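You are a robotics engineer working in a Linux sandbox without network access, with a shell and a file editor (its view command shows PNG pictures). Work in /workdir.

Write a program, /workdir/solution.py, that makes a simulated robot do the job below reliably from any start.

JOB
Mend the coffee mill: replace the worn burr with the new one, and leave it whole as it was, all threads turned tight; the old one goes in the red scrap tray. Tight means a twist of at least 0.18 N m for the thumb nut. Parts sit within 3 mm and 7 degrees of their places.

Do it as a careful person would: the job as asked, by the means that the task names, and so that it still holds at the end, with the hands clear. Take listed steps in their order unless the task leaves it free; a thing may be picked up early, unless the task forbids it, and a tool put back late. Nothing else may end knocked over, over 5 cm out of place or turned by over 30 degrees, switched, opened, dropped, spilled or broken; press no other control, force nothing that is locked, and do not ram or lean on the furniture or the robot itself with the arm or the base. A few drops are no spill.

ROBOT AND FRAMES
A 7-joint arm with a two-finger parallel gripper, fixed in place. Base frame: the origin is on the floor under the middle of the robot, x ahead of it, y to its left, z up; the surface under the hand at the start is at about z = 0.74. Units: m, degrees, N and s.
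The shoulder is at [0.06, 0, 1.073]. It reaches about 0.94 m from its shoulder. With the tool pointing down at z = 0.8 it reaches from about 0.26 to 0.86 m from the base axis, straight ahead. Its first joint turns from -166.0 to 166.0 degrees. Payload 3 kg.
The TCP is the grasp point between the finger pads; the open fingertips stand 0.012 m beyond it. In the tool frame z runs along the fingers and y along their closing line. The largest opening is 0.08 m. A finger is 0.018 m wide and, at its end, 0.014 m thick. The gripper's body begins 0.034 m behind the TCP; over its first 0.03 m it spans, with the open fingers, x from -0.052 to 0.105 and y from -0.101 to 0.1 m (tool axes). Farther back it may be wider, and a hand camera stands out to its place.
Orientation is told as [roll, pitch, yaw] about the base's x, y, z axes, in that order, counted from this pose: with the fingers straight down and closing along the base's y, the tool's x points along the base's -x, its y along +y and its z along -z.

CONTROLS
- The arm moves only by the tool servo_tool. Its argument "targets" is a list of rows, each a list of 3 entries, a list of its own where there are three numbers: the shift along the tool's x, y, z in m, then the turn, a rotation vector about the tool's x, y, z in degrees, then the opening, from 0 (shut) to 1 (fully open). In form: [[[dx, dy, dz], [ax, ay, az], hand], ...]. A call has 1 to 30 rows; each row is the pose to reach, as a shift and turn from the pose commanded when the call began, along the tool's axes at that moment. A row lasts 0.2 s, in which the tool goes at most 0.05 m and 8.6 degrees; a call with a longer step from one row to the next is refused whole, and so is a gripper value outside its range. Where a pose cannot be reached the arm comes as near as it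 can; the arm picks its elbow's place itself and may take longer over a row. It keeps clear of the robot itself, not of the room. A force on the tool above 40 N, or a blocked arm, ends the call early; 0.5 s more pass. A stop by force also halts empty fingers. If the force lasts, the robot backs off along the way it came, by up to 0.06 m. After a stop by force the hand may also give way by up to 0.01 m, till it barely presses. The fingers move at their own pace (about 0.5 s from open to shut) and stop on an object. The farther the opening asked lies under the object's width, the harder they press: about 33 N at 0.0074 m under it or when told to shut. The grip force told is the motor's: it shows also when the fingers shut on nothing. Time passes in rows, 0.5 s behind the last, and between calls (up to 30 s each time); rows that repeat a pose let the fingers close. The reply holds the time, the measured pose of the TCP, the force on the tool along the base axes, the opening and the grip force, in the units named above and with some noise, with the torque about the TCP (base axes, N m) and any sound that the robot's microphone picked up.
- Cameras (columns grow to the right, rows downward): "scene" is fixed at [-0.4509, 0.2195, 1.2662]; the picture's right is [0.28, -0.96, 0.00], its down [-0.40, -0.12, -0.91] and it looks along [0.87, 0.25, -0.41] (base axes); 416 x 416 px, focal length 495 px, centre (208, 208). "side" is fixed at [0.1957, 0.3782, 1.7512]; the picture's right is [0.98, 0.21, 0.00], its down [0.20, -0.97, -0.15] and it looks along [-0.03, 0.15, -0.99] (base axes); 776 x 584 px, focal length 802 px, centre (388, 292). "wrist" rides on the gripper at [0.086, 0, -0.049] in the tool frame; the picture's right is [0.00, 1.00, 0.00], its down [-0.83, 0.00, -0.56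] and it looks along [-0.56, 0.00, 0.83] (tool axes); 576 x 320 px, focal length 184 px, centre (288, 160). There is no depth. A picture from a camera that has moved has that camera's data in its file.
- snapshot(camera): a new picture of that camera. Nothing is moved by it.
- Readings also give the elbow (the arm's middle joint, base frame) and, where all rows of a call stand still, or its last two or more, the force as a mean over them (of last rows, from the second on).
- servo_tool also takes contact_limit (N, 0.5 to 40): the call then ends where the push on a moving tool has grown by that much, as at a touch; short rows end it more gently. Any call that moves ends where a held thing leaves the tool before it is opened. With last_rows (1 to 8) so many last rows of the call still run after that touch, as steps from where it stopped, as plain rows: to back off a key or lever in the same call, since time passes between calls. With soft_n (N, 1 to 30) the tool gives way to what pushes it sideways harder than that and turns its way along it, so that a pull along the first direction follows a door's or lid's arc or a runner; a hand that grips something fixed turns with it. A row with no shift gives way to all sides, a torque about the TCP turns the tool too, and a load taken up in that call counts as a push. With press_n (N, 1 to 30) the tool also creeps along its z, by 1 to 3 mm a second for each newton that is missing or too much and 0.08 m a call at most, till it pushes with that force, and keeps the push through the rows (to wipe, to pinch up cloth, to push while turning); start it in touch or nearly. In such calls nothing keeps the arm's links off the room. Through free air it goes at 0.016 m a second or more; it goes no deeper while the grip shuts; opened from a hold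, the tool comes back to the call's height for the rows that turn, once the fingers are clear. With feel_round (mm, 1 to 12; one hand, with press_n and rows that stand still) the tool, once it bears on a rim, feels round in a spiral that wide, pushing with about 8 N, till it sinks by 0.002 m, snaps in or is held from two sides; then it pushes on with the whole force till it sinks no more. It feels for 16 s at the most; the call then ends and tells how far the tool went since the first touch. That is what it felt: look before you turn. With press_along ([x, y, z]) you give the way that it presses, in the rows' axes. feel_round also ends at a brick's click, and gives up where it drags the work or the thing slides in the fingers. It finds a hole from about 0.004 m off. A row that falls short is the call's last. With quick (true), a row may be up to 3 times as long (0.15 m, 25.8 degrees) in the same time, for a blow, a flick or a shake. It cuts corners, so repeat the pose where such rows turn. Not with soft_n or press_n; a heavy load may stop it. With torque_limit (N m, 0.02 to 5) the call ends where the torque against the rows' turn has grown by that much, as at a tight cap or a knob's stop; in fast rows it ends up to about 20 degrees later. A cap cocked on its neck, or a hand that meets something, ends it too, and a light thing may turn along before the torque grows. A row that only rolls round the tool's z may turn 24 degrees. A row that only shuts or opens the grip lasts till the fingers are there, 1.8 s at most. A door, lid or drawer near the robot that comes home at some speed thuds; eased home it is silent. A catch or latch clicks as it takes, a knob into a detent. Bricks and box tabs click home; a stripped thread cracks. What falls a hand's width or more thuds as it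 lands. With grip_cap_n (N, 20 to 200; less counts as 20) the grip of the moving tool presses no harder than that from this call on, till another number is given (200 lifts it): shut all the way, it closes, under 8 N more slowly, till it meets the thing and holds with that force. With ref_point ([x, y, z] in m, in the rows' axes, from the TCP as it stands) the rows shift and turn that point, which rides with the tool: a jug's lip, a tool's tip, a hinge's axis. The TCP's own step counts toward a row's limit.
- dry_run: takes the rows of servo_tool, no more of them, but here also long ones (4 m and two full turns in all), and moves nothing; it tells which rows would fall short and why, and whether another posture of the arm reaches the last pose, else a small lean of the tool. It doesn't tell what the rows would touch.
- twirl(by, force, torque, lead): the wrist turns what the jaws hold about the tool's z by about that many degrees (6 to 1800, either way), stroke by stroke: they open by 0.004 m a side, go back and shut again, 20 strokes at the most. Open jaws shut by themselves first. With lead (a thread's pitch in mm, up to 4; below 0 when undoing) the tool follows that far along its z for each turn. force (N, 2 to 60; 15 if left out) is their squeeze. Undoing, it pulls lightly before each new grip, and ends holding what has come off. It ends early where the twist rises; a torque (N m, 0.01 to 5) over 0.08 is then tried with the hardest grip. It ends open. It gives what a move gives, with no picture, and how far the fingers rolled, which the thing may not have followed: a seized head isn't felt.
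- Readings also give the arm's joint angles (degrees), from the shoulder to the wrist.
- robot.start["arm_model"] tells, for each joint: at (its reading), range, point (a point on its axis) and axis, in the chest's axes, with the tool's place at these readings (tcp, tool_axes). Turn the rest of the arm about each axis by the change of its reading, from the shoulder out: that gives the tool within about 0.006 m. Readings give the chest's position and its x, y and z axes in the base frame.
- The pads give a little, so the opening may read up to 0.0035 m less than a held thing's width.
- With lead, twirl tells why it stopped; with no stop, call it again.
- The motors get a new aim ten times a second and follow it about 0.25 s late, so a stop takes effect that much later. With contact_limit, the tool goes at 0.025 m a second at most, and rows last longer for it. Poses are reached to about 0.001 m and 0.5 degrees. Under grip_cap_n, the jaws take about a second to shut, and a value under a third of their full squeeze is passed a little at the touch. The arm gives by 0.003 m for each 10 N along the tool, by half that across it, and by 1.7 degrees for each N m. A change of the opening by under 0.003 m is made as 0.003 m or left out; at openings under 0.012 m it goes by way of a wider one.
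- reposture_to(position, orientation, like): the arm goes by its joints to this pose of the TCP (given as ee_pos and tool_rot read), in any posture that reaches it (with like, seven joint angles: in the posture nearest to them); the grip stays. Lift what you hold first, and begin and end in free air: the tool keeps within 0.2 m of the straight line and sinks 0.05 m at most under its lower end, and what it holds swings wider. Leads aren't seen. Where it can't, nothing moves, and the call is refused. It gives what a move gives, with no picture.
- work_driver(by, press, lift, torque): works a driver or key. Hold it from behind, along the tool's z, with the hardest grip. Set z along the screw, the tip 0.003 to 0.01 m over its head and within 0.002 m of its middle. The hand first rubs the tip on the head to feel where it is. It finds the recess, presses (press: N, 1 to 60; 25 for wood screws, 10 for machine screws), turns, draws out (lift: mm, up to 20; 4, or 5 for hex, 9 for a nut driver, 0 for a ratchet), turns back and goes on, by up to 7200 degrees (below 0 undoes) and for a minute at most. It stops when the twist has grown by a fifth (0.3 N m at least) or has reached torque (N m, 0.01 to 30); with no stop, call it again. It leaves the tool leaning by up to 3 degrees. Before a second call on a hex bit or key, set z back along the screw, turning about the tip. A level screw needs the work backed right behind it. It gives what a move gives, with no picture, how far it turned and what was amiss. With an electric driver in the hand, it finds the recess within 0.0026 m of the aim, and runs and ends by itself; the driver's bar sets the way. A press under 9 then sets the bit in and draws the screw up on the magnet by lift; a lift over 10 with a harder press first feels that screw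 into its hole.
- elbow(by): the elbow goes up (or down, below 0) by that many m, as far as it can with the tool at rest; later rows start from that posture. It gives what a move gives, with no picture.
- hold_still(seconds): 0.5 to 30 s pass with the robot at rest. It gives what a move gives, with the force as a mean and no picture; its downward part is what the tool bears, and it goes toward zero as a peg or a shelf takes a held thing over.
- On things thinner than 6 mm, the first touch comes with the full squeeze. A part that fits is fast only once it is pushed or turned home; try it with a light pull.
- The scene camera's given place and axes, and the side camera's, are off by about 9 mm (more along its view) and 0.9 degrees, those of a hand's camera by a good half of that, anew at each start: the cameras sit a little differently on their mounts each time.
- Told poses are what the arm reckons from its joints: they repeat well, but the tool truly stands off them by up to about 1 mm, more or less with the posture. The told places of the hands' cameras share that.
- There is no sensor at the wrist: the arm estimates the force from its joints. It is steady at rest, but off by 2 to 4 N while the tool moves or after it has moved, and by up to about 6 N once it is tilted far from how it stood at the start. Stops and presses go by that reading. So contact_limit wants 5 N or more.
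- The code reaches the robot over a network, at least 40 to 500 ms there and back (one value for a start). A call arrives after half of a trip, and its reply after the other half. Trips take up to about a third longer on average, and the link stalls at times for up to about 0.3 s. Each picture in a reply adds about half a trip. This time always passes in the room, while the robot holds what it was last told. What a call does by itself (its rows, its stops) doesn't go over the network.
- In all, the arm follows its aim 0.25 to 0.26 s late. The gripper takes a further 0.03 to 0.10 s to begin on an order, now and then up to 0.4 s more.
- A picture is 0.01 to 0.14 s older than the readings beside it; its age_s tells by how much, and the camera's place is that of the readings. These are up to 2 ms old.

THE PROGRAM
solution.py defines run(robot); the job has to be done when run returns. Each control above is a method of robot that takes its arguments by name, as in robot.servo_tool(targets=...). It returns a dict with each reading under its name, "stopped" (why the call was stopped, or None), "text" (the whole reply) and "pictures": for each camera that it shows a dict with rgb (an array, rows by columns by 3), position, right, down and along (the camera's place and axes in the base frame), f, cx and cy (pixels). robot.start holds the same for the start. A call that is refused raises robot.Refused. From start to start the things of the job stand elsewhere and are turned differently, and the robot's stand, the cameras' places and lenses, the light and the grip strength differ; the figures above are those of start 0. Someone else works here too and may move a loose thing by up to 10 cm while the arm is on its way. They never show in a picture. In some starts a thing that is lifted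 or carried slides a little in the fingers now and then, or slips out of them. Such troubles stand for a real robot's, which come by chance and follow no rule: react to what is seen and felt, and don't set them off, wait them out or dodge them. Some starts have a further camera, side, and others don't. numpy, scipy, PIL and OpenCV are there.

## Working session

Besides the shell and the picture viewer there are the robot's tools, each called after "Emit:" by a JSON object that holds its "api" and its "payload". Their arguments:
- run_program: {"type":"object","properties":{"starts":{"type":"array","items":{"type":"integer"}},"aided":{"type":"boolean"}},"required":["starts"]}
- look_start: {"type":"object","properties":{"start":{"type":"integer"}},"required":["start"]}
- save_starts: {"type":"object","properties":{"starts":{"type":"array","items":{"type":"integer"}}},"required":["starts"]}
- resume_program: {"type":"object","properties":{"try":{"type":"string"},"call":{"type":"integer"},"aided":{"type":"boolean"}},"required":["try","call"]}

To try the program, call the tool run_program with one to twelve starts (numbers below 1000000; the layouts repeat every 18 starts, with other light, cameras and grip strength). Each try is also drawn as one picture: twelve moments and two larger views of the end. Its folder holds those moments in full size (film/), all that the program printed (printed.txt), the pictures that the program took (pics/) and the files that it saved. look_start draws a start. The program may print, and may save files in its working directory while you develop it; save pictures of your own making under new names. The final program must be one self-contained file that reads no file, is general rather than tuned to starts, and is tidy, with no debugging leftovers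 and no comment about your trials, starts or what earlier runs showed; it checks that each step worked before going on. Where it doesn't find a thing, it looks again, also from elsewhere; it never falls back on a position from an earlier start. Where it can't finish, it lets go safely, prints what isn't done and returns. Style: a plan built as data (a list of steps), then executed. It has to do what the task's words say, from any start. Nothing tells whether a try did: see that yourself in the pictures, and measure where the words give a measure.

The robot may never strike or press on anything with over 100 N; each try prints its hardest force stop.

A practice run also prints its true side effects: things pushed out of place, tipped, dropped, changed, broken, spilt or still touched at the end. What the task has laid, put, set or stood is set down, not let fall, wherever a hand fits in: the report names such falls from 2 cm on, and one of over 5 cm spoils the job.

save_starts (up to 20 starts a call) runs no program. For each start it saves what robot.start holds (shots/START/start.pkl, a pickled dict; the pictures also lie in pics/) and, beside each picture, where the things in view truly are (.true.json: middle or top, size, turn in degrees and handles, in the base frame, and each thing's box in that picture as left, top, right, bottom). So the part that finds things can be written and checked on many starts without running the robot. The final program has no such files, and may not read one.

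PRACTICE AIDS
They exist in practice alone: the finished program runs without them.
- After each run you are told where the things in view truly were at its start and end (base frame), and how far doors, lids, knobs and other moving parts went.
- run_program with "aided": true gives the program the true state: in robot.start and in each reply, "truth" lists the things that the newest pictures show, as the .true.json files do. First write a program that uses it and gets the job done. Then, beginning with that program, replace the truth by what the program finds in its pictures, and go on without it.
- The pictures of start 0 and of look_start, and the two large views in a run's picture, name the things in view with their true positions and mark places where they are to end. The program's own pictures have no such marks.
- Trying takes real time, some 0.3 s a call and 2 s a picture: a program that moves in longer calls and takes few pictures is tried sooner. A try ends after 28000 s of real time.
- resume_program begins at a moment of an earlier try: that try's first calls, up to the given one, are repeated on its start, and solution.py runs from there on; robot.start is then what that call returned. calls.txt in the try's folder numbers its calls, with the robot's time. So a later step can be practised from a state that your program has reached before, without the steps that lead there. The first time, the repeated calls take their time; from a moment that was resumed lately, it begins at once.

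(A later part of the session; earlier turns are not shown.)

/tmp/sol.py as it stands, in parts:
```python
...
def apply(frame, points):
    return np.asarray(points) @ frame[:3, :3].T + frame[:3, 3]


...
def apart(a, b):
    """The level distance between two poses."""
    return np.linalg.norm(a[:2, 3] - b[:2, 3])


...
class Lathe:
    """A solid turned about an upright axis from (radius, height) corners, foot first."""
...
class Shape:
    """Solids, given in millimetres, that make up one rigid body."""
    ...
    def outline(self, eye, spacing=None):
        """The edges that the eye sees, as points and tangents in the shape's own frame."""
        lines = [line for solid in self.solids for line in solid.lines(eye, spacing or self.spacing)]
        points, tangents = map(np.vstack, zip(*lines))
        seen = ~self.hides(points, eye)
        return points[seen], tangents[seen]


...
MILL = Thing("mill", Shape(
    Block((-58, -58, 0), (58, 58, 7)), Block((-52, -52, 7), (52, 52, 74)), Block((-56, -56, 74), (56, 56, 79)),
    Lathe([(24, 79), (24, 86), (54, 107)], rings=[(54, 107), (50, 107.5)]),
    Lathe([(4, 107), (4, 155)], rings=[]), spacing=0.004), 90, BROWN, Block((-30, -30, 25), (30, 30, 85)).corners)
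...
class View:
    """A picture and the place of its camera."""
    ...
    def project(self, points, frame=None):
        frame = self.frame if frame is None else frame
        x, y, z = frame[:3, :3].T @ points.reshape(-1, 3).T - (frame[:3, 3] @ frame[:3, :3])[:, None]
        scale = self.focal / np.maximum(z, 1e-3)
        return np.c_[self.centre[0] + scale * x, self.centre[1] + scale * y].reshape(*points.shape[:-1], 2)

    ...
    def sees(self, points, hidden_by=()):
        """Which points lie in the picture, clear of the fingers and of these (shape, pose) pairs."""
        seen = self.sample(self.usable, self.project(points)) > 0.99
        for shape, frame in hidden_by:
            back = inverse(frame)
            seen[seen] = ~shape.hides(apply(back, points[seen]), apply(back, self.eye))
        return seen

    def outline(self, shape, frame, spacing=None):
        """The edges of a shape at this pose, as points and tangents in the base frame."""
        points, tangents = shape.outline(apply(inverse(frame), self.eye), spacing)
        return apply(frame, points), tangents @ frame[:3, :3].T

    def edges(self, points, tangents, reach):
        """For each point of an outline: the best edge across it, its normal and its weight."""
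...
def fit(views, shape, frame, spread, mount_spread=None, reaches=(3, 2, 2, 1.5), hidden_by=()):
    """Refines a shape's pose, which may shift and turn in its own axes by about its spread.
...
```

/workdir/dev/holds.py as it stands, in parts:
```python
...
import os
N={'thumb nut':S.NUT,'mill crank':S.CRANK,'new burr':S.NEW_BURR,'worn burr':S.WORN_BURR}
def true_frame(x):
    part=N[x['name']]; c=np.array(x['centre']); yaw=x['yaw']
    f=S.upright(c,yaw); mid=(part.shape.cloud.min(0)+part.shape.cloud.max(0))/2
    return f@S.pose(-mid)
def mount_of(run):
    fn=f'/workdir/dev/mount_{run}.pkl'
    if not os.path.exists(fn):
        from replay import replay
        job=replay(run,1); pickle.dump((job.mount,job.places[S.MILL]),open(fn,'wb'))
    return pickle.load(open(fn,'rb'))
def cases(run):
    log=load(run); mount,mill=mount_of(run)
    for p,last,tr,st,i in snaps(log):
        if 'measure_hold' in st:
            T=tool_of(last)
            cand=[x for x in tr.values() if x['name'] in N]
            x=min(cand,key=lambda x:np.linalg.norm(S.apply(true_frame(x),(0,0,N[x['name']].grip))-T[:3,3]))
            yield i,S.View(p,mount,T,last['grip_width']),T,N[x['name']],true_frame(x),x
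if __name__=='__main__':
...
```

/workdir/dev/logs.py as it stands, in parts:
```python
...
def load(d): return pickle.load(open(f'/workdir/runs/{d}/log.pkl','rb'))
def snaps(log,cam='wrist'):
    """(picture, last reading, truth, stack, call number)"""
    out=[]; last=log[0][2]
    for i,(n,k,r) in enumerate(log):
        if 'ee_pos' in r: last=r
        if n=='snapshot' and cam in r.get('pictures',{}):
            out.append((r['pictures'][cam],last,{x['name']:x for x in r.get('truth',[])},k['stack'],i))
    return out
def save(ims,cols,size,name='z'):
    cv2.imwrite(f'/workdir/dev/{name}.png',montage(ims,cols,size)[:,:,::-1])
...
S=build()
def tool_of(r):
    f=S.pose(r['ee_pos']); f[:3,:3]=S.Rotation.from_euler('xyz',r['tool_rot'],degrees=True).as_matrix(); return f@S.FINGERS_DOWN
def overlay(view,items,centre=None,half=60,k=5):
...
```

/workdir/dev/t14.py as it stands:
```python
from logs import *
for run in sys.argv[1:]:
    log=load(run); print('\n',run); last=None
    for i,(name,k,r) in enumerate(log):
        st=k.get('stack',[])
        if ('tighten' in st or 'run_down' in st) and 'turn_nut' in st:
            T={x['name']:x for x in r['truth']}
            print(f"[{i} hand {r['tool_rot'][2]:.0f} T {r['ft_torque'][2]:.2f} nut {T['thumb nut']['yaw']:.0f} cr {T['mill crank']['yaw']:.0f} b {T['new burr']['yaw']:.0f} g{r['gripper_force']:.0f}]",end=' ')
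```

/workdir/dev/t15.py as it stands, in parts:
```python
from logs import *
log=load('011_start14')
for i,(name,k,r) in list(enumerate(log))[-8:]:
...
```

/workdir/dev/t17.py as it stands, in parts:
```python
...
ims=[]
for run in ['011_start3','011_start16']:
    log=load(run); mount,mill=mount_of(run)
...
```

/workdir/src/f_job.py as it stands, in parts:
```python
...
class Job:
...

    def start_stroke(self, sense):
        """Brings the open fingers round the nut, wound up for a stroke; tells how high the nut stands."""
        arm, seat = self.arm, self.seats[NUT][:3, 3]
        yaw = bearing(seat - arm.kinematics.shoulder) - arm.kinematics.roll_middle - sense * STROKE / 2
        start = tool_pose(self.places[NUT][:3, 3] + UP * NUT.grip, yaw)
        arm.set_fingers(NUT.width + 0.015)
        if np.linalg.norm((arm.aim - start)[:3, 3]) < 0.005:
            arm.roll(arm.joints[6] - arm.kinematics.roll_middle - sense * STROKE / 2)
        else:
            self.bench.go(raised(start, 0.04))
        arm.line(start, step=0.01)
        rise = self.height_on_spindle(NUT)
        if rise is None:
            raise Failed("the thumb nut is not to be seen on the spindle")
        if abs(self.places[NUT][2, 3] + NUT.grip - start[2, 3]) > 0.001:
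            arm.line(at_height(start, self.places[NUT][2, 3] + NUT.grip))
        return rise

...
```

View /workdir/dev/z.png

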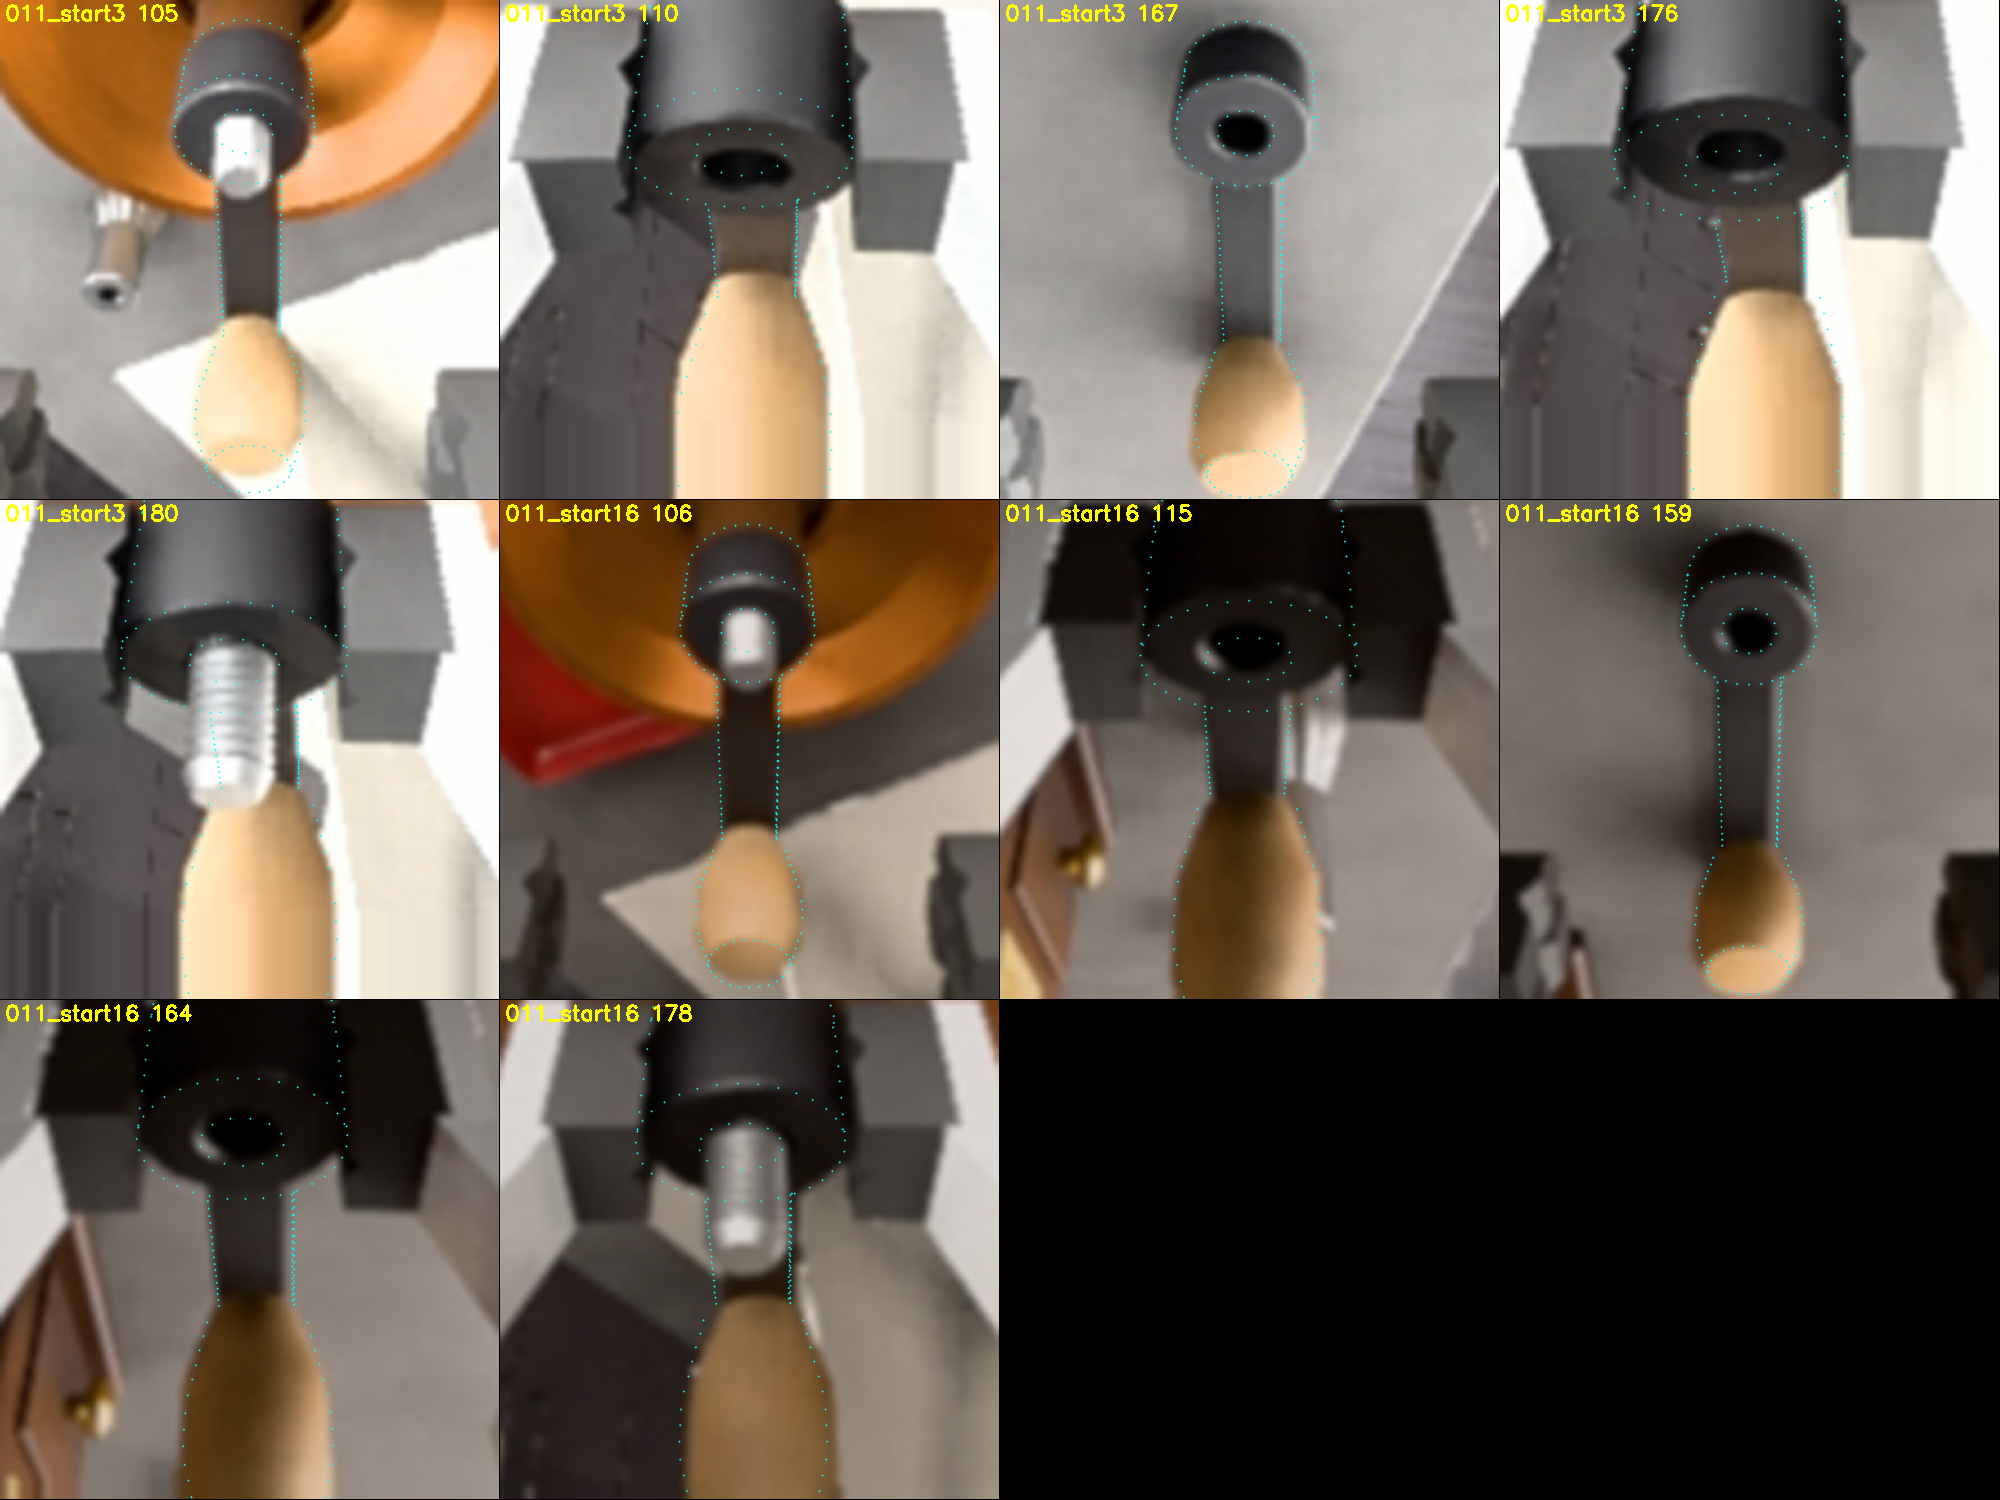

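```bash
cd /workdir/dev && cat > t18.py <<'EOF'
from holds import *
from dataclasses import replace
which=sys.argv[1]
def views_of(names):
    out=[]
    for run in ['011_start3','011_start16','011_start14','011_start10']:
        log=load(run); mount,mill=mount_of(run); k=0
        for p,last,tr,st,i in snaps(log):
            if 'survey' in st: continue
            for nm in names:
                if nm not in tr: continue
                T=tool_of(last); f=true_frame(tr[nm]); on=S.apart(f,mill)<0.003 and f[2,3]<0.74+0.153
                if np.linalg.norm((f-T)[:2,3])>0.012 or T[2,3]-f[2,3]>0.12 or f[2,3]>T[2,3]: continue
                if 'burr' in nm and on: continue
                if 'start_stroke' in st:
                    k+=1
                    if k%6: continue
                if on: f[:2,3]=mill[:2,3]
                v=S.View(p,mount,T,last['grip_width'])
                out.append((v,f,tr[nm]['tilt'],[(S.MILL.shape,mill)],nm))
    return out
L,B=S.Lathe,S.Block
if which=='crank':
    names=['mill crank']; p0=dict(r=11,rt=10.5,c=0.8,h=16,bore=4.3,w=6,t=4,k0=8,k1=11,z1=16,k2=11,z2=22,k3=8,z3=31,x=70)
    mk=lambda p:S.Shape(L([(p['r'],0),(p['r'],p['h']-p['c']),(p['rt'],p['h'])],p['bore'],[(p['r'],0),(p['rt'],p['h'])]),B((9,-p['w'],0),(76,p['w'],p['t'])),L([(p['k0'],4),(p['k1'],p['z1']),(p['k2'],p['z2']),(p['k3'],p['z3'])],rings=[(p['k3'],p['z3'])],at=(p['x'],0,0)))
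if which=='nut':
    names=['thumb nut']; p0=dict(r0=8,z0=4,r=12.7,z1=14,rt=11.75,h=15,bore=4.1)
    mk=lambda p:S.Shape(L([(p['r0'],0),(p['r0'],p['z0']),(p['r'],p['z0']+.1),(p['r'],p['z1']),(p['rt'],p['h'])],p['bore'],[(p['r'],p['z0']+.1),(p['rt'],p['h'])]))
if which=='burr':
    names=['new burr','worn burr']; p0=dict(r0=16.2,r1=10.5,z1=20,r=10,rt=9.7,h=45,bore=4.4)
    mk=lambda p:S.Shape(L([(p['r0'],0),(p['r1'],p['z1']),(p['r'],p['z1']+.5),(p['r'],p['h']-.6),(p['rt'],p['h'])],p['bore'],[(p['r0'],0),(p['r'],p['z1']+.5),(p['rt'],p['h'])]))
V=views_of(names); print(len(V))
def score(p,refit=False):
    sh=mk(p); tot=[]
    for j,(v,f,tilt,hid,nm) in enumerate(V):
        if refit or j not in F: F[j]=S.fit([v],sh,f,(0.0001,0.0001,0.0001,0.1+0.2*tilt,0.1+0.5*tilt,0.1),hidden_by=hid)
        pts,tan=v.outline(sh,F[j],0.001); seen=v.sees(pts,hid)
        found,nor,w=v.edges(pts[seen],tan[seen],2.0)
        d=np.sum((v.project(pts[seen])-found)*nor,1)
        tot.append(np.mean(w*np.exp(-(d/0.8)**2)))
    return np.mean(tot)
F={}; p=dict(p0); best=score(p); print(best)
for step in (0.5,0.3,0.2,0.1):
    best=score(p,True)
    for k in p:
        for sgn in (1,-1):
            while True:
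                q=dict(p); q[k]+=sgn*step
                if q.get('c',1)<0.1 or q.get('z1',0)>=q.get('h',99)-.1 and which=='nut': break
                s=score(q)
                if s>best+2e-4: best,p=s,q
                else: break
    print(step,round(best,4),{k:round(v,2) for k,v in p.items()})
EOF
python t18.py crank | tail -6 & python t18.py nut | tail -6; wait; python t18.py burr | tail -6
```

```text
25
0.36052365374663675
0.5 0.3621 {'r0': 8, 'z0': 4, 'r': 12.7, 'z1': 14.5, 'rt': 11.75, 'h': 15, 'bore': 4.1}
0.3 0.3646 {'r0': 8, 'z0': 4, 'r': 12.7, 'z1': 14.5, 'rt': 12.05, 'h': 15, 'bore': 4.1}
0.2 0.3768 {'r0': 8, 'z0': 4, 'r': 12.5, 'z1': 14.9, 'rt': 12.05, 'h': 15, 'bore': 3.9}
0.1 0.3799 {'r0': 8, 'z0': 4.1, 'r': 12.5, 'z1': 14.8, 'rt': 12.05, 'h': 14.9, 'bore': 3.9}
38
0.36694317819254335
0.5 0.3868 {'r': 10.5, 'rt': 10.5, 'c': 0.8, 'h': 16, 'bore': 3.8, 'w': 6, 't': 3.0, 'k0': 8, 'k1': 11, 'z1': 16, 'k2': 11, 'z2': 22, 'k3': 8, 'z3': 31, 'x': 70}
0.3 0.4016 {'r': 10.2, 'rt': 10.5, 'c': 1.1, 'h': 16, 'bore': 3.8, 'w': 6, 't': 2.1, 'k0': 7.7, 'k1': 11.3, 'z1': 16, 'k2': 11, 'z2': 22, 'k3': 8, 'z3': 31, 'x': 70}
0.2 0.408 {'r': 10.2, 'rt': 10.5, 'c': 0.9, 'h': 16, 'bore': 3.6, 'w': 6, 't': 2.1, 'k0': 7.7, 'k1': 11.3, 'z1': 16, 'k2': 11, 'z2': 22.2, 'k3': 8, 'z3': 31, 'x': 70}
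0.1 0.411 {'r': 10.3, 'rt': 10.6, 'c': 0.9, 'h': 16, 'bore': 3.5, 'w': 5.9, 't': 2.3, 'k0': 7.7, 'k1': 11.3, 'z1': 16, 'k2': 11.1, 'z2': 22.2, 'k3': 8, 'z3': 31, 'x': 70}
11
0.29347545309797574
0.5 0.3086 {'r0': 16.2, 'r1': 10.0, 'z1': 19.0, 'r': 10, 'rt': 9.7, 'h': 45, 'bore': 3.4}
0.3 0.3212 {'r0': 16.2, 'r1': 10.3, 'z1': 19.0, 'r': 10.3, 'rt': 9.7, 'h': 45, 'bore': 3.4}
0.2 0.3279 {'r0': 16.4, 'r1': 10.5, 'z1': 19.0, 'r': 10.3, 'rt': 9.5, 'h': 44.8, 'bore': 3.6}
0.1 0.3357 {'r0': 16.4, 'r1': 10.4, 'z1': 19.1, 'r': 10.3, 'rt': 9.5, 'h': 44.8, 'bore': 3.7}
```

```bash
cd /workdir && grep -l twirl runs/00*/solution.py; for r in runs/00[2-8]*; do echo == $r; grep -n -i -E "twirl|twist|rolled|tight" $r/printed.txt | cut -c1-330 | head -8; done; grep -n twirl runs/00*/solution.py | cut -c1-220
```

```text
runs/002_start7/solution.py
runs/003_start7/solution.py
runs/006_start7/solution.py
runs/007_start7/solution.py
== runs/002_start7
34:## twirl {'by': -1800, 'force': 25, 'lead': -1.0} pics [] 
47:fingers rolled: -880.0
== runs/003_start7
1:['stopped', 'text', 'clock', 'ee_pos', 'tool_rot', 'ft_force', 'mean force', 'ft_torque', 'grip_width', 'gripper_force', 'joint angles', 'elbow', 'chest position', 'chest axes', 'fingers rolled', 'strokes', 'truth', 'pictures', 'arm_model']
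2:## twirl {'by': -720, 'force': 25, 'lead': -1.5} pics [] 
15:fingers rolled: -720.0
19:## twirl {'by': -720, 'force': 25, 'lead': -1.5} pics [] 
31:fingers rolled: -720.0
== runs/004_start7
== runs/005_start7
== runs/006_start7
31:## twirl {'by': 720, 'force': 20, 'lead': 1.25, 'torque': 0.25} pics [] 
32: clock: 313.8 | ee_pos: [0.1195, 0.5805, 0.9066] | tool_rot: [-0.1, 0.0, -180.0] | ft_force: [0.8, 1.1, 2.4] | mean force: [0.81, 1.07, 2.44] | ft_torque: [-0.15, 0.01, 0.11] | grip_width: 0.0 | gripper_force: 28.1 | joint angles: [75.3, 18.8, 9.0, 119.9, -4.3, 41.5, -92.9] | stops so far: 1, the hardest at 44 N | fingers rol
== runs/007_start7
15:## twirl {'by': 720, 'force': 20, 'lead': 1.25, 'torque': 0.25} pics [] 
16: clock: 369.0 | ee_pos: [0.1198, 0.5802, 0.9038] | tool_rot: [-0.2, -0.1, 119.7] | ft_force: [0.0, -1.2, 0.3] | mean force: [0.03, -1.17, 0.34] | ft_torque: [0.15, 0.05, 0.1] | grip_width: 0.0387 | gripper_force: 0.1 | joint angles: [55.8, 21.5, 29.0, 119.7, -15.4, 42.2, -25.2] | fingers rolled: 720.0 | strokes: 6
19:## twirl {'by': 720, 'force': 20, 'lead': 1.25, 'torque': 0.25} pics [] 
20: clock: 418.4 | ee_pos: [0.1199, 0.5802, 0.9017] | tool_rot: [-0.8, -0.1, 119.4] | ft_force: [0.8, -1.8, -0.9] | mean force: [0.85, -1.82, -0.94] | ft_torque: [0.04, 0.06, 0.03] | grip_width: 0.0387 | gripper_force: 0.1 | joint angles: [49.4, 23.2, 35.7, 119.7, -20.9, 42.4, -21.0] | fingers rolled: 720.0 | strokes: 6
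23:## twirl {'by': 720, 'force': 20, 'lead': 1.25, 'torque': 0.25} pics [] 
24: clock: 467.6 | ee_pos: [0.12, 0.5801, 0.8975] | tool_rot: [-1.3, 0.1, 118.9] | ft_force: [-0.4, -0.5, 0.3] | mean force: [-0.42, -0.53, 0.29] | ft_torque: [0.04, -0.01, 0.04] | grip_width: 0.0387 | gripper_force: 0.1 | joint angles: [48.4, 24.0, 36.7, 119.7, -22.9, 42.3, -19.0] | fingers rolled: 720.0 | strokes: 6
27:## twirl {'by': 720, 'force': 20, 'lead': 1.25, 'torque': 0.25} pics [] 
28: clock: 534.0 | ee_pos: [0.12, 0.5805, 0.8973] | tool_rot: [-0.6, -0.1, 128.3] | ft_force: [0.0, -0.4, 0.4] | mean force: [-0.15, -0.15, 0.38] | ft_torque: [0.1, -0.01, -0.01] | grip_width: 0.0387 | gripper_force: 0.0 | joint angles: [46.1, 24.9, 39.1, 119.5, -23.5, 42.6, -28.2] | fingers rolled: 309.0 | strokes: 9
== runs/008_start7
runs/002_start7/solution.py:52:    a.call('twirl',by=-1800,force=25,lead=-1.0)
runs/003_start7/solution.py:47:        r=a.call('twirl',by=-720,force=25,lead=-1.5)
runs/006_start7/solution.py:64:        r=a.call('twirl',by=720,force=20,lead=1.25,torque=0.25)
runs/007_start7/solution.py:55:        r=a.call('twirl',by=720,force=20,lead=1.25,torque=0.25)
```

```bash
cd /workdir/dev && python t14.py 011_start16 011_start3 | cut -c1-4200
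```

```text
 011_start16
[206 hand 3 T -0.03 nut -12 cr 16 b 11 g20] [212 hand 3 T -0.16 nut 139 cr 16 b 11 g20] [218 hand 3 T -0.13 nut -62 cr 16 b 11 g21] [224 hand 3 T -0.10 nut 107 cr 16 b 11 g20] [230 hand 3 T -0.08 nut -100 cr 16 b 11 g20] [236 hand 3 T -0.16 nut 50 cr 16 b 11 g19] [242 hand 3 T -0.04 nut -156 cr 16 b 11 g19] [248 hand 3 T -0.18 nut 8 cr 16 b 11 g21] [254 hand 3 T -0.06 nut 168 cr 16 b 11 g17] [260 hand 3 T -0.01 nut -40 cr 16 b 11 g20] [266 hand 3 T -0.10 nut 156 cr 16 b 11 g20] [272 hand 3 T -0.16 nut 153 cr 16 b 11 g19] [278 hand 3 T -0.10 nut 151 cr 16 b 11 g18] [284 hand 3 T -0.03 nut 150 cr 16 b 11 g20] [290 hand 3 T 0.00 nut 148 cr 16 b 11 g17] [296 hand 3 T -0.06 nut 148 cr 16 b 11 g20] [302 hand 3 T -0.05 nut 148 cr 15 b 11 g20] [314 hand -165 T -0.01 nut 148 cr 15 b 11 g44] [315 hand -168 T 0.12 nut 148 cr 15 b 11 g43] [316 hand -172 T 0.18 nut 147 cr 15 b 11 g43] [317 hand -176 T 0.06 nut 146 cr 15 b 11 g43] [318 hand 180 T 0.10 nut 146 cr 15 b 11 g43] [319 hand 176 T 0.06 nut 146 cr 15 b 11 g43] [320 hand 172 T 0.09 nut 146 cr 15 b 11 g44] [321 hand 167 T -0.25 nut 146 cr 15 b 11 g43] [322 hand 163 T -0.28 nut 146 cr 15 b 11 g43] [323 hand 160 T 0.18 nut 146 cr 15 b 11 g43] [324 hand 156 T 0.33 nut 145 cr 15 b 11 g43] [330 hand 152 T 0.23 nut 144 cr 15 b 11 g44] [336 hand 148 T 0.22 nut 144 cr 14 b 11 g43] [342 hand 144 T 0.17 nut 144 cr 14 b 11 g43] [343 hand 140 T 0.01 nut 144 cr 14 b 11 g43] [344 hand 135 T 0.10 nut 144 cr 14 b 11 g43] [345 hand 131 T 0.15 nut 144 cr 14 b 11 g44] [346 hand 128 T 0.33 nut 144 cr 14 b 11 g43] [352 hand 124 T 0.35 nut 143 cr 14 b 11 g43] [358 hand 120 T 0.19 nut 143 cr 14 b 11 g43] [359 hand 116 T 0.13 nut 142 cr 14 b 10 g43] [360 hand 112 T 0.11 nut 142 cr 14 b 10 g43] [361 hand 107 T 0.09 nut 142 cr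 14 b 10 g43] [362 hand 104 T -0.15 nut 142 cr 14 b 10 g43] [363 hand 99 T -0.12 nut 142 cr 14 b 10 g44] [364 hand 96 T 0.32 nut 142 cr 14 b 10 g43] [370 hand 92 T 0.34 nut 142 cr 14 b 10 g42] [376 hand 88 T 0.25 nut 141 cr 13 b 10 g43] [382 hand 84 T 0.16 nut 141 cr 13 b 10 g43] [383 hand 80 T 0.17 nut 141 cr 13 b 10 g43] [384 hand 76 T -0.03 nut 141 cr 13 b 10 g43] [385 hand 71 T -0.19 nut 141 cr 13 b 10 g43] [386 hand 67 T 0.12 nut 141 cr 13 b 10 g43] [387 hand 64 T 0.46 nut 140 cr 13 b 10 g43] 
 011_start3
[207 hand -101 T -0.12 nut 19 cr -74 b 122 g17] [213 hand -101 T -0.07 nut -177 cr -74 b 122 g18] [219 hand -101 T -0.02 nut -18 cr -74 b 122 g17] [225 hand -101 T -0.08 nut 143 cr -74 b 122 g17] [231 hand -101 T 0.03 nut -56 cr -74 b 122 g17] [237 hand -101 T -0.08 nut 104 cr -74 b 122 g17] [243 hand -102 T -0.13 nut -88 cr -74 b 122 g17] [249 hand -101 T -0.08 nut 71 cr -74 b 122 g16] [255 hand -101 T -0.09 nut -128 cr -74 b 122 g17] [261 hand -101 T -0.09 nut 33 cr -74 b 122 g17] [267 hand -101 T -0.16 nut -153 cr -74 b 122 g16] [273 hand -101 T -0.05 nut -166 cr -75 b 122 g19] [285 hand 91 T -0.04 nut -166 cr -75 b 122 g45] [286 hand 88 T 0.06 nut -167 cr -75 b 122 g45] [287 hand 84 T 0.42 nut -170 cr -75 b 122 g46] [293 hand 80 T 0.26 nut -173 cr -75 b 122 g46] [299 hand 76 T 0.35 nut -175 cr -75 b 122 g44] [305 hand 72 T 0.46 nut -176 cr -76 b 122 g45] [311 hand 68 T 0.37 nut -176 cr -76 b 121 g45] [317 hand 64 T 0.20 nut -177 cr -76 b 121 g45] [318 hand 60 T 0.03 nut -177 cr -76 b 121 g45] [319 hand 55 T 0.12 nut -177 cr -76 b 121 g45] [320 hand 51 T 0.08 nut -177 cr -76 b 121 g44] [321 hand 48 T 0.26 nut -177 cr -76 b 121 g45] [327 hand 44 T 0.43 nut -177 cr -76 b 121 g45] [333 hand 40 T 0.24 nut -178 cr -76 b 121 g45] [339 hand 36 T 0.38 nut -179 cr -77 b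 121 g45] [345 hand 32 T 0.35 nut -179 cr -77 b 121 g45] [351 hand 27 T 0.16 nut -179 cr -77 b 121 g45] [352 hand 23 T 0.25 nut -179 cr -77 b 121 g46] [358 hand 19 T 0.06 nut -179 cr -77 b 121 g46] [359 hand 16 T 0.09 nut -179 cr -77 b 121 g45] [360 hand 12 T 0.52 nut -179 cr -77 b 121 g45] [366 hand 8 T 0.25 nut 180 cr -77 b 121 g45] [372 hand 4 T 0.07 nut 180 cr -77 b 121 g44] [373 hand -1 T 0.05 nut 179 cr -77 b 121 g45] [374 hand -5 T -0.02 nut 179 cr -77 b 121 g45] [375 hand -9 T -0.09 nut 179 cr -77 b 121 g45] [376 hand -13 T 0.07 nut 179 cr -77 b 121 g45] [377 hand -16 T 0.32 nut 179 cr -77 b 121 g45] [383 hand -20 T 0.51 nut 179 cr -77 b 121 g45] [389 hand -24 T 0.30 nut 178 cr -78 b 121 g45] [395 hand -28 T 0.38 nut 178 cr -78 b 121 g45] [401 hand -32 T -0.16 nut 178 cr -78 b 121 g45] [402 hand -37 T 0.12 nut 178 cr -78 b 121 g45] [403 hand -41 T -0.04 nut 178 cr -78 b 121 g45] [404 hand -45 T -0.05 nut 178 cr -78 b 121 g45] [405 hand -48 T 0.33 nut 178 cr -78 b 121 g45] [411 hand -52 T 0.23 nut 177 cr -78 b 121 g45] [417 hand -56 T 0.20 nut 177 cr -78 b 121 g45] [418 hand -60 T 0.22 nut 176 cr -78 b 121 g45] [424 hand -64 T 0.03 nut 176 cr -78 b 120 g45] [425 hand -69 T 0.13 nut 176 cr -78 b 120 g45] [426 hand -73 T -0.01 nut 176 cr -78 b 120 g45] [427 hand -77 T -0.09 nut 176 cr -78 b 120 g45] [428 hand -80 T 0.41 nut 176 cr -79 b 120 g45] [434 hand -84 T 0.35 nut 176 cr -79 b 120 g45] [440 hand -88 T 0.49 nut 175 cr -79 b 120 g45] [446 hand -92 T 0.28 nut 175 cr -79 b 120 g45] [452 hand -96 T 0.22 nut 175 cr -79 b 120 g45] [458 hand -101 T 0.07 nut 175 cr -79 b 120 g45] [470 hand 92 T 0.12 nut 175 cr -79 b 120 g45] [476 hand 88 T 0.22 nut 175 cr -79 b 120 g45] [482 hand 84 T 0.16 nut 174 cr -79 b 120 g45] [488 hand 80 T 0.04 nut 174 cr -79 b 120 g46] [489 hand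 75 T -0.13 nut 174 cr -79 b 120 g45] [490 hand 71 T 0.17 nut 174 cr -79 b 120 g45] [496 hand 68 T 0.46 nut 174 cr -79 b 120 g45] 
```

```bash
cd /workdir && sed -n 28p runs/007_start7/printed.txt | cut -c300-900; echo; cat runs/008_start7/printed.txt | cut -c1-200 | head -90; tail -32 runs/008_start7/solution.py
```

```text
09.0 | strokes: 9

# servo_tool 469.1 [0.1205, 0.5799, 0.8975] [-0.2, -0.3, 150.2] F [-0.3, -2.5, 0.1] T [0.26, -0.08, -0.08] w 0.0387 0.0 None
# servo_tool 470.1 [0.1195, 0.5803, 0.8966] [0.1, 0.2, 153.3] F [1.4, -1.5, 0.2] T [0.21, 0.14, -0.02] w 0.0387 0.1 None
# servo_tool 471.2 [0.1195, 0.5804, 0.8968] [0.1, 0.2, 151.0] F [0.2, -0.9, 1.1] T [0.14, 0.07, 0.03] w 0.0387 0.1 None
# servo_tool 472.4 [0.1196, 0.5804, 0.8968] [0.1, 0.2, 149.2] F [0.9, -1.2, 2.5] T [0.13, 0.07, 0.04] w 0.0387 0.0 None
# servo_tool 473.5 [0.1197, 0.5803, 0.8967] [0.1, 0.2, 147.3] F [0.5, 0.0, 0.3] T [0.0, -0.03, 0.01] w 0.0387 0.0 None
# servo_tool 475.3 [0.1197, 0.5803, 0.8966] [0.1, 0.1, 147.0] F [-0.7, -0.6, 0.3] T [-0.02, -0.13, 0.08] w 0.0247 40.2 None
# servo_tool 476.4 [0.1197, 0.5803, 0.8966] [0.1, 0.1, 143.4] F [1.0, 0.2, -0.7] T [-0.05, 0.08, 0.07] w 0.0247 39.6 None
# servo_tool 477.6 [0.1197, 0.5803, 0.8966] [0.1, 0.1, 139.1] F [0.9, -0.5, 0.3] T [0.08, 0.03, 0.1] w 0.0247 40.1 None
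   T thumb nut [0.12, 0.58, 0.89] -174.0 0 [0.883, 0.898]
# servo_tool 478.9 [0.1197, 0.5803, 0.8966] [0.1, 0.1, 135.4] F [0.4, -0.7, 0.4] T [0.14, 0.09, 0.18] w 0.0247 40.2 None
# servo_tool 480.0 [0.1198, 0.5804, 0.8966] [0.1, 0.1, 131.5] F [-0.7, -1.8, 2.5] T [0.14, -0.23, 0.15] w 0.0247 40.1 None
   T thumb nut [0.12, 0.58, 0.89] 179.0 0 [0.883, 0.898]
# servo_tool 481.3 [0.1198, 0.5804, 0.8966] [0.1, 0.0, 127.5] F [0.5, -1.5, 0.3] T [0.08, -0.05, 0.23] w 0.0247 39.9 None
# servo_tool 482.4 [0.1198, 0.5804, 0.8966] [0.0, 0.2, 123.6] F [-1.0, -1.9, 2.0] T [0.11, -0.18, 0.3] w 0.0247 40.1 None
   T thumb nut [0.12, 0.58, 0.89] 171.0 0 [0.883, 0.898]
# servo_tool 483.6 [0.1198, 0.5804, 0.8965] [0.0, 0.2, 119.6] F [-0.7, 2.0, -1.5] T [-0.16, -0.27, 0.28] w 0.0247 39.7 None
# servo_tool 484.8 [0.1198, 0.5805, 0.8965] [0.0, 0.2, 115.6] F [0.2, -2.1, -0.9] T [0.29, -0.13, 0.39] w 0.0248 40.5 None
   T thumb nut [0.12, 0.58, 0.89] 166.0 0 [0.883, 0.898]
# servo_tool 486.1 [0.1197, 0.5807, 0.8965] [0.0, 0.2, 111.5] F [1.1, -1.0, 0.8] T [0.22, -0.01, 0.32] w 0.0251 40.0 None
# servo_tool 487.2 [0.1199, 0.5803, 0.8965] [0.0, 0.1, 107.6] F [0.2, -0.3, 0.0] T [0.05, 0.05, 0.37] w 0.0252 40.0 None
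   T thumb nut [0.12, 0.58, 0.89] 165.0 0 [0.883, 0.898]
# servo_tool 488.4 [0.1199, 0.5804, 0.8965] [0.0, 0.2, 103.5] F [0.8, -0.6, 0.1] T [0.15, 0.01, 0.47] w 0.0252 40.3 None
# servo_tool 489.6 [0.1199, 0.5804, 0.8965] [0.0, 0.1, 99.2] F [-0.6, -0.6, 1.7] T [0.1, -0.09, 0.11] w 0.0251 40.1 None
   T thumb nut [0.12, 0.58, 0.89] 165.0 0 [0.883, 0.898]
# servo_tool 490.8 [0.1199, 0.5803, 0.8964] [0.0, 0.2, 94.8] F [-1.0, -1.0, 1.0] T [0.05, -0.06, -0.12] w 0.0248 39.7 None
# servo_tool 492.0 [0.1199, 0.5804, 0.8964] [0.0, 0.2, 91.3] F [1.0, 0.1, 0.5] T [0.0, 0.01, 0.11] w 0.0247 40.1 None
   T thumb nut [0.12, 0.58, 0.89] 165.0 0 [0.883, 0.898]
# servo_tool 493.2 [0.12, 0.5805, 0.8964] [0.0, 0.2, 87.8] F [-0.2, 0.2, 1.3] T [-0.11, 0.09, 0.43] w 0.0247 40.2 None
# servo_tool 494.4 [0.12, 0.5803, 0.8965] [0.0, 0.2, 83.5] F [-0.7, -0.6, 0.6] T [0.14, 0.08, 0.4] w 0.025 40.3 None
   T thumb nut [0.12, 0.58, 0.89] 164.0 0 [0.883, 0.898]
# servo_tool 495.6 [0.12, 0.5803, 0.8965] [0.0, 0.2, 79.5] F [-0.3, -1.3, 0.2] T [0.17, -0.06, 0.34] w 0.0251 39.6 None
# servo_tool 496.8 [0.12, 0.5803, 0.8965] [0.0, 0.2, 75.2] F [0.1, -0.2, -0.8] T [0.07, 0.1, 0.31] w 0.0252 40.4 None
   T thumb nut [0.12, 0.58, 0.89] 164.0 0 [0.883, 0.898]
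# servo_tool 498.1 [0.12, 0.5803, 0.8965] [0.0, 0.1, 71.4] F [-0.2, -1.5, -0.7] T [0.17, -0.04, 0.11] w 0.0252 39.9 None
# servo_tool 499.2 [0.12, 0.5803, 0.8964] [0.0, 0.1, 67.2] F [0.9, -0.3, 1.1] T [0.1, 0.16, 0.11] w 0.025 40.2 None
   T thumb nut [0.12, 0.58, 0.89] 164.0 0 [0.883, 0.898]
# servo_tool 500.4 [0.1203, 0.5804, 0.8965] [0.0, 0.1, 63.1] F [-0.6, -0.1, 0.0] T [-0.01, -0.21, 0.12] w 0.0248 40.4 None
# servo_tool 501.6 [0.1203, 0.5805, 0.8965] [-0.1, 0.2, 59.4] F [4.6, -3.4, 0.1] T [0.27, 0.28, 0.13] w 0.0247 39.7 None
   T thumb nut [0.12, 0.58, 0.89] 164.0 0 [0.883, 0.898]
# hold_still 502.8 [0.1203, 0.5805, 0.8965] [-0.1, 0.2, 59.4] F [4.6, -3.7, 0.2] T [0.23, 0.18, 0.12] w 0.0247 40.3 None
# hold_still 503.8 [0.1203, 0.5805, 0.8965] [-0.2, 0.2, 59.3] F [5.1, -3.8, 0.9] T [0.09, 0.25, 0.0] w 0.0247 40.1 None
# hold_still 504.9 [0.1203, 0.5805, 0.8965] [-0.2, 0.2, 59.3] F [5.0, -4.1, 1.0] T [0.07, 0.1, 0.09] w 0.0247 40.6 None
# servo_tool 507.0 [0.1203, 0.5805, 0.8965] [-0.2, 0.2, 59.3] F [1.0, -1.9, 0.8] T [0.19, 0.06, 0.03] w 0.0396 0.1 None
# servo_tool 508.2 [0.1196, 0.5805, 0.8968] [-0.2, 0.2, 55.2] F [-1.5, -3.6, 0.7] T [0.36, -0.24, -0.08] w 0.0396 0.1 None
# servo_tool 509.3 [0.1199, 0.5804, 0.8966] [-0.2, 0.2, 51.1] F [1.0, -1.2, -0.9] T [0.09, 0.1, 0.05] w 0.0396 0.1 None
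# servo_tool 510.5 [0.1197, 0.5805, 0.8966] [-0.2, 0.2, 46.9] F [-0.4, -1.1, -0.9] T [0.1, -0.08, 0.03] w 0.0396 0.0 None
   T thumb nut [0.12, 0.58, 0.89] 164.0 0 [0.883, 0.898]
   T mill crank [0.15, 0.562, 0.882] -31.0 0 [0.867, 0.898]
   T new burr [0.12, 0.58, 0.844] 83.0 0 [0.822, 0.867]
        r=s.r.snapshot(camera=cam)
        p=dict(r['pictures'][cam]); p['tag']=tag; p['ee_pos']=s.last['ee_pos']; p['tool_rot']=s.last['tool_rot']; p['truth']=r.get('truth'); p['w']=s.last['grip_width']
        s.shots.append(p); pickle.dump(s.shots,open('shots.pkl','wb'))
        return r
def truth(r):
    t=r['truth']
    if isinstance(t,dict): t=t['things']
    return {x['name']:x for x in t}
def tt(r,*names):
    T=truth(r)
    for n in names:
        if n in T: print('   T',n,T[n]['centre'],T[n]['yaw'],T[n]['tilt'],T[n]['foot_top_z'])
    return T
def run(robot):
    a=Arm(robot)
    if 'ee_pos' not in robot.start: a.last=robot.hold_still(seconds=0.5)
    c=np.array([0.12,0.58,0.897]); 
    Y=150
    a.move(c,down(Y),hand=0.5)
    a.move(c,down(Y+3),hand=0.5)
    for k in range(3):
        a.call('servo_tool',show=False,targets=[[[0,0,0],[0,0,2],0.5]]*3)
    a.call('servo_tool',show=False,targets=[[[0,0,0],[0,0,0],0]]*5)
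    for k in range(22):
        r=a.call('servo_tool',show=False,targets=[[[0,0,0],[0,0,4],0]]*3)
        if k%2==1: tt(a.snap('x'),'thumb nut')
    for k in range(3):
        r=a.call('hold_still',show=False,seconds=0.5)
    a.call('servo_tool',show=False,targets=[[[0,0,0],[0,0,0],0.5]]*5)
    for k in range(3):
        a.call('servo_tool',show=False,targets=[[[0,0,0],[0,0,4],0.5]]*3)
    tt(a.snap('x'),'thumb nut','mill crank','new burr')
```

```bash
cd /workdir/dev && cat > t19.py <<'EOF'
from holds import *
ims=[]
sh=S.Shape(S.Lathe([(20,82),(21,87),(50,107.5)],rings=[(20,82),(21,87),(35,97),(50,107.5),(54,107)]))
sh.hides=lambda p,e: np.zeros(len(p),bool)
for run,ids in [('011_start3',(127,130,148)),('011_start16',(128,131,149))]:
    log=load(run); mount,mill=mount_of(run)
    for p,last,tr,st,i in snaps(log):
        if i in ids:
            T=tool_of(last); v=S.View(p,mount,T,last['grip_width'])
            ims.append((f'{run} {i}',overlay(v,[(sh,mill)],S.apply(mill,(0,0,0.1)),75,4)))
save(ims[:12],3,(600,600))
EOF
python t19.py | tail -3
```

```text
(no output)
```

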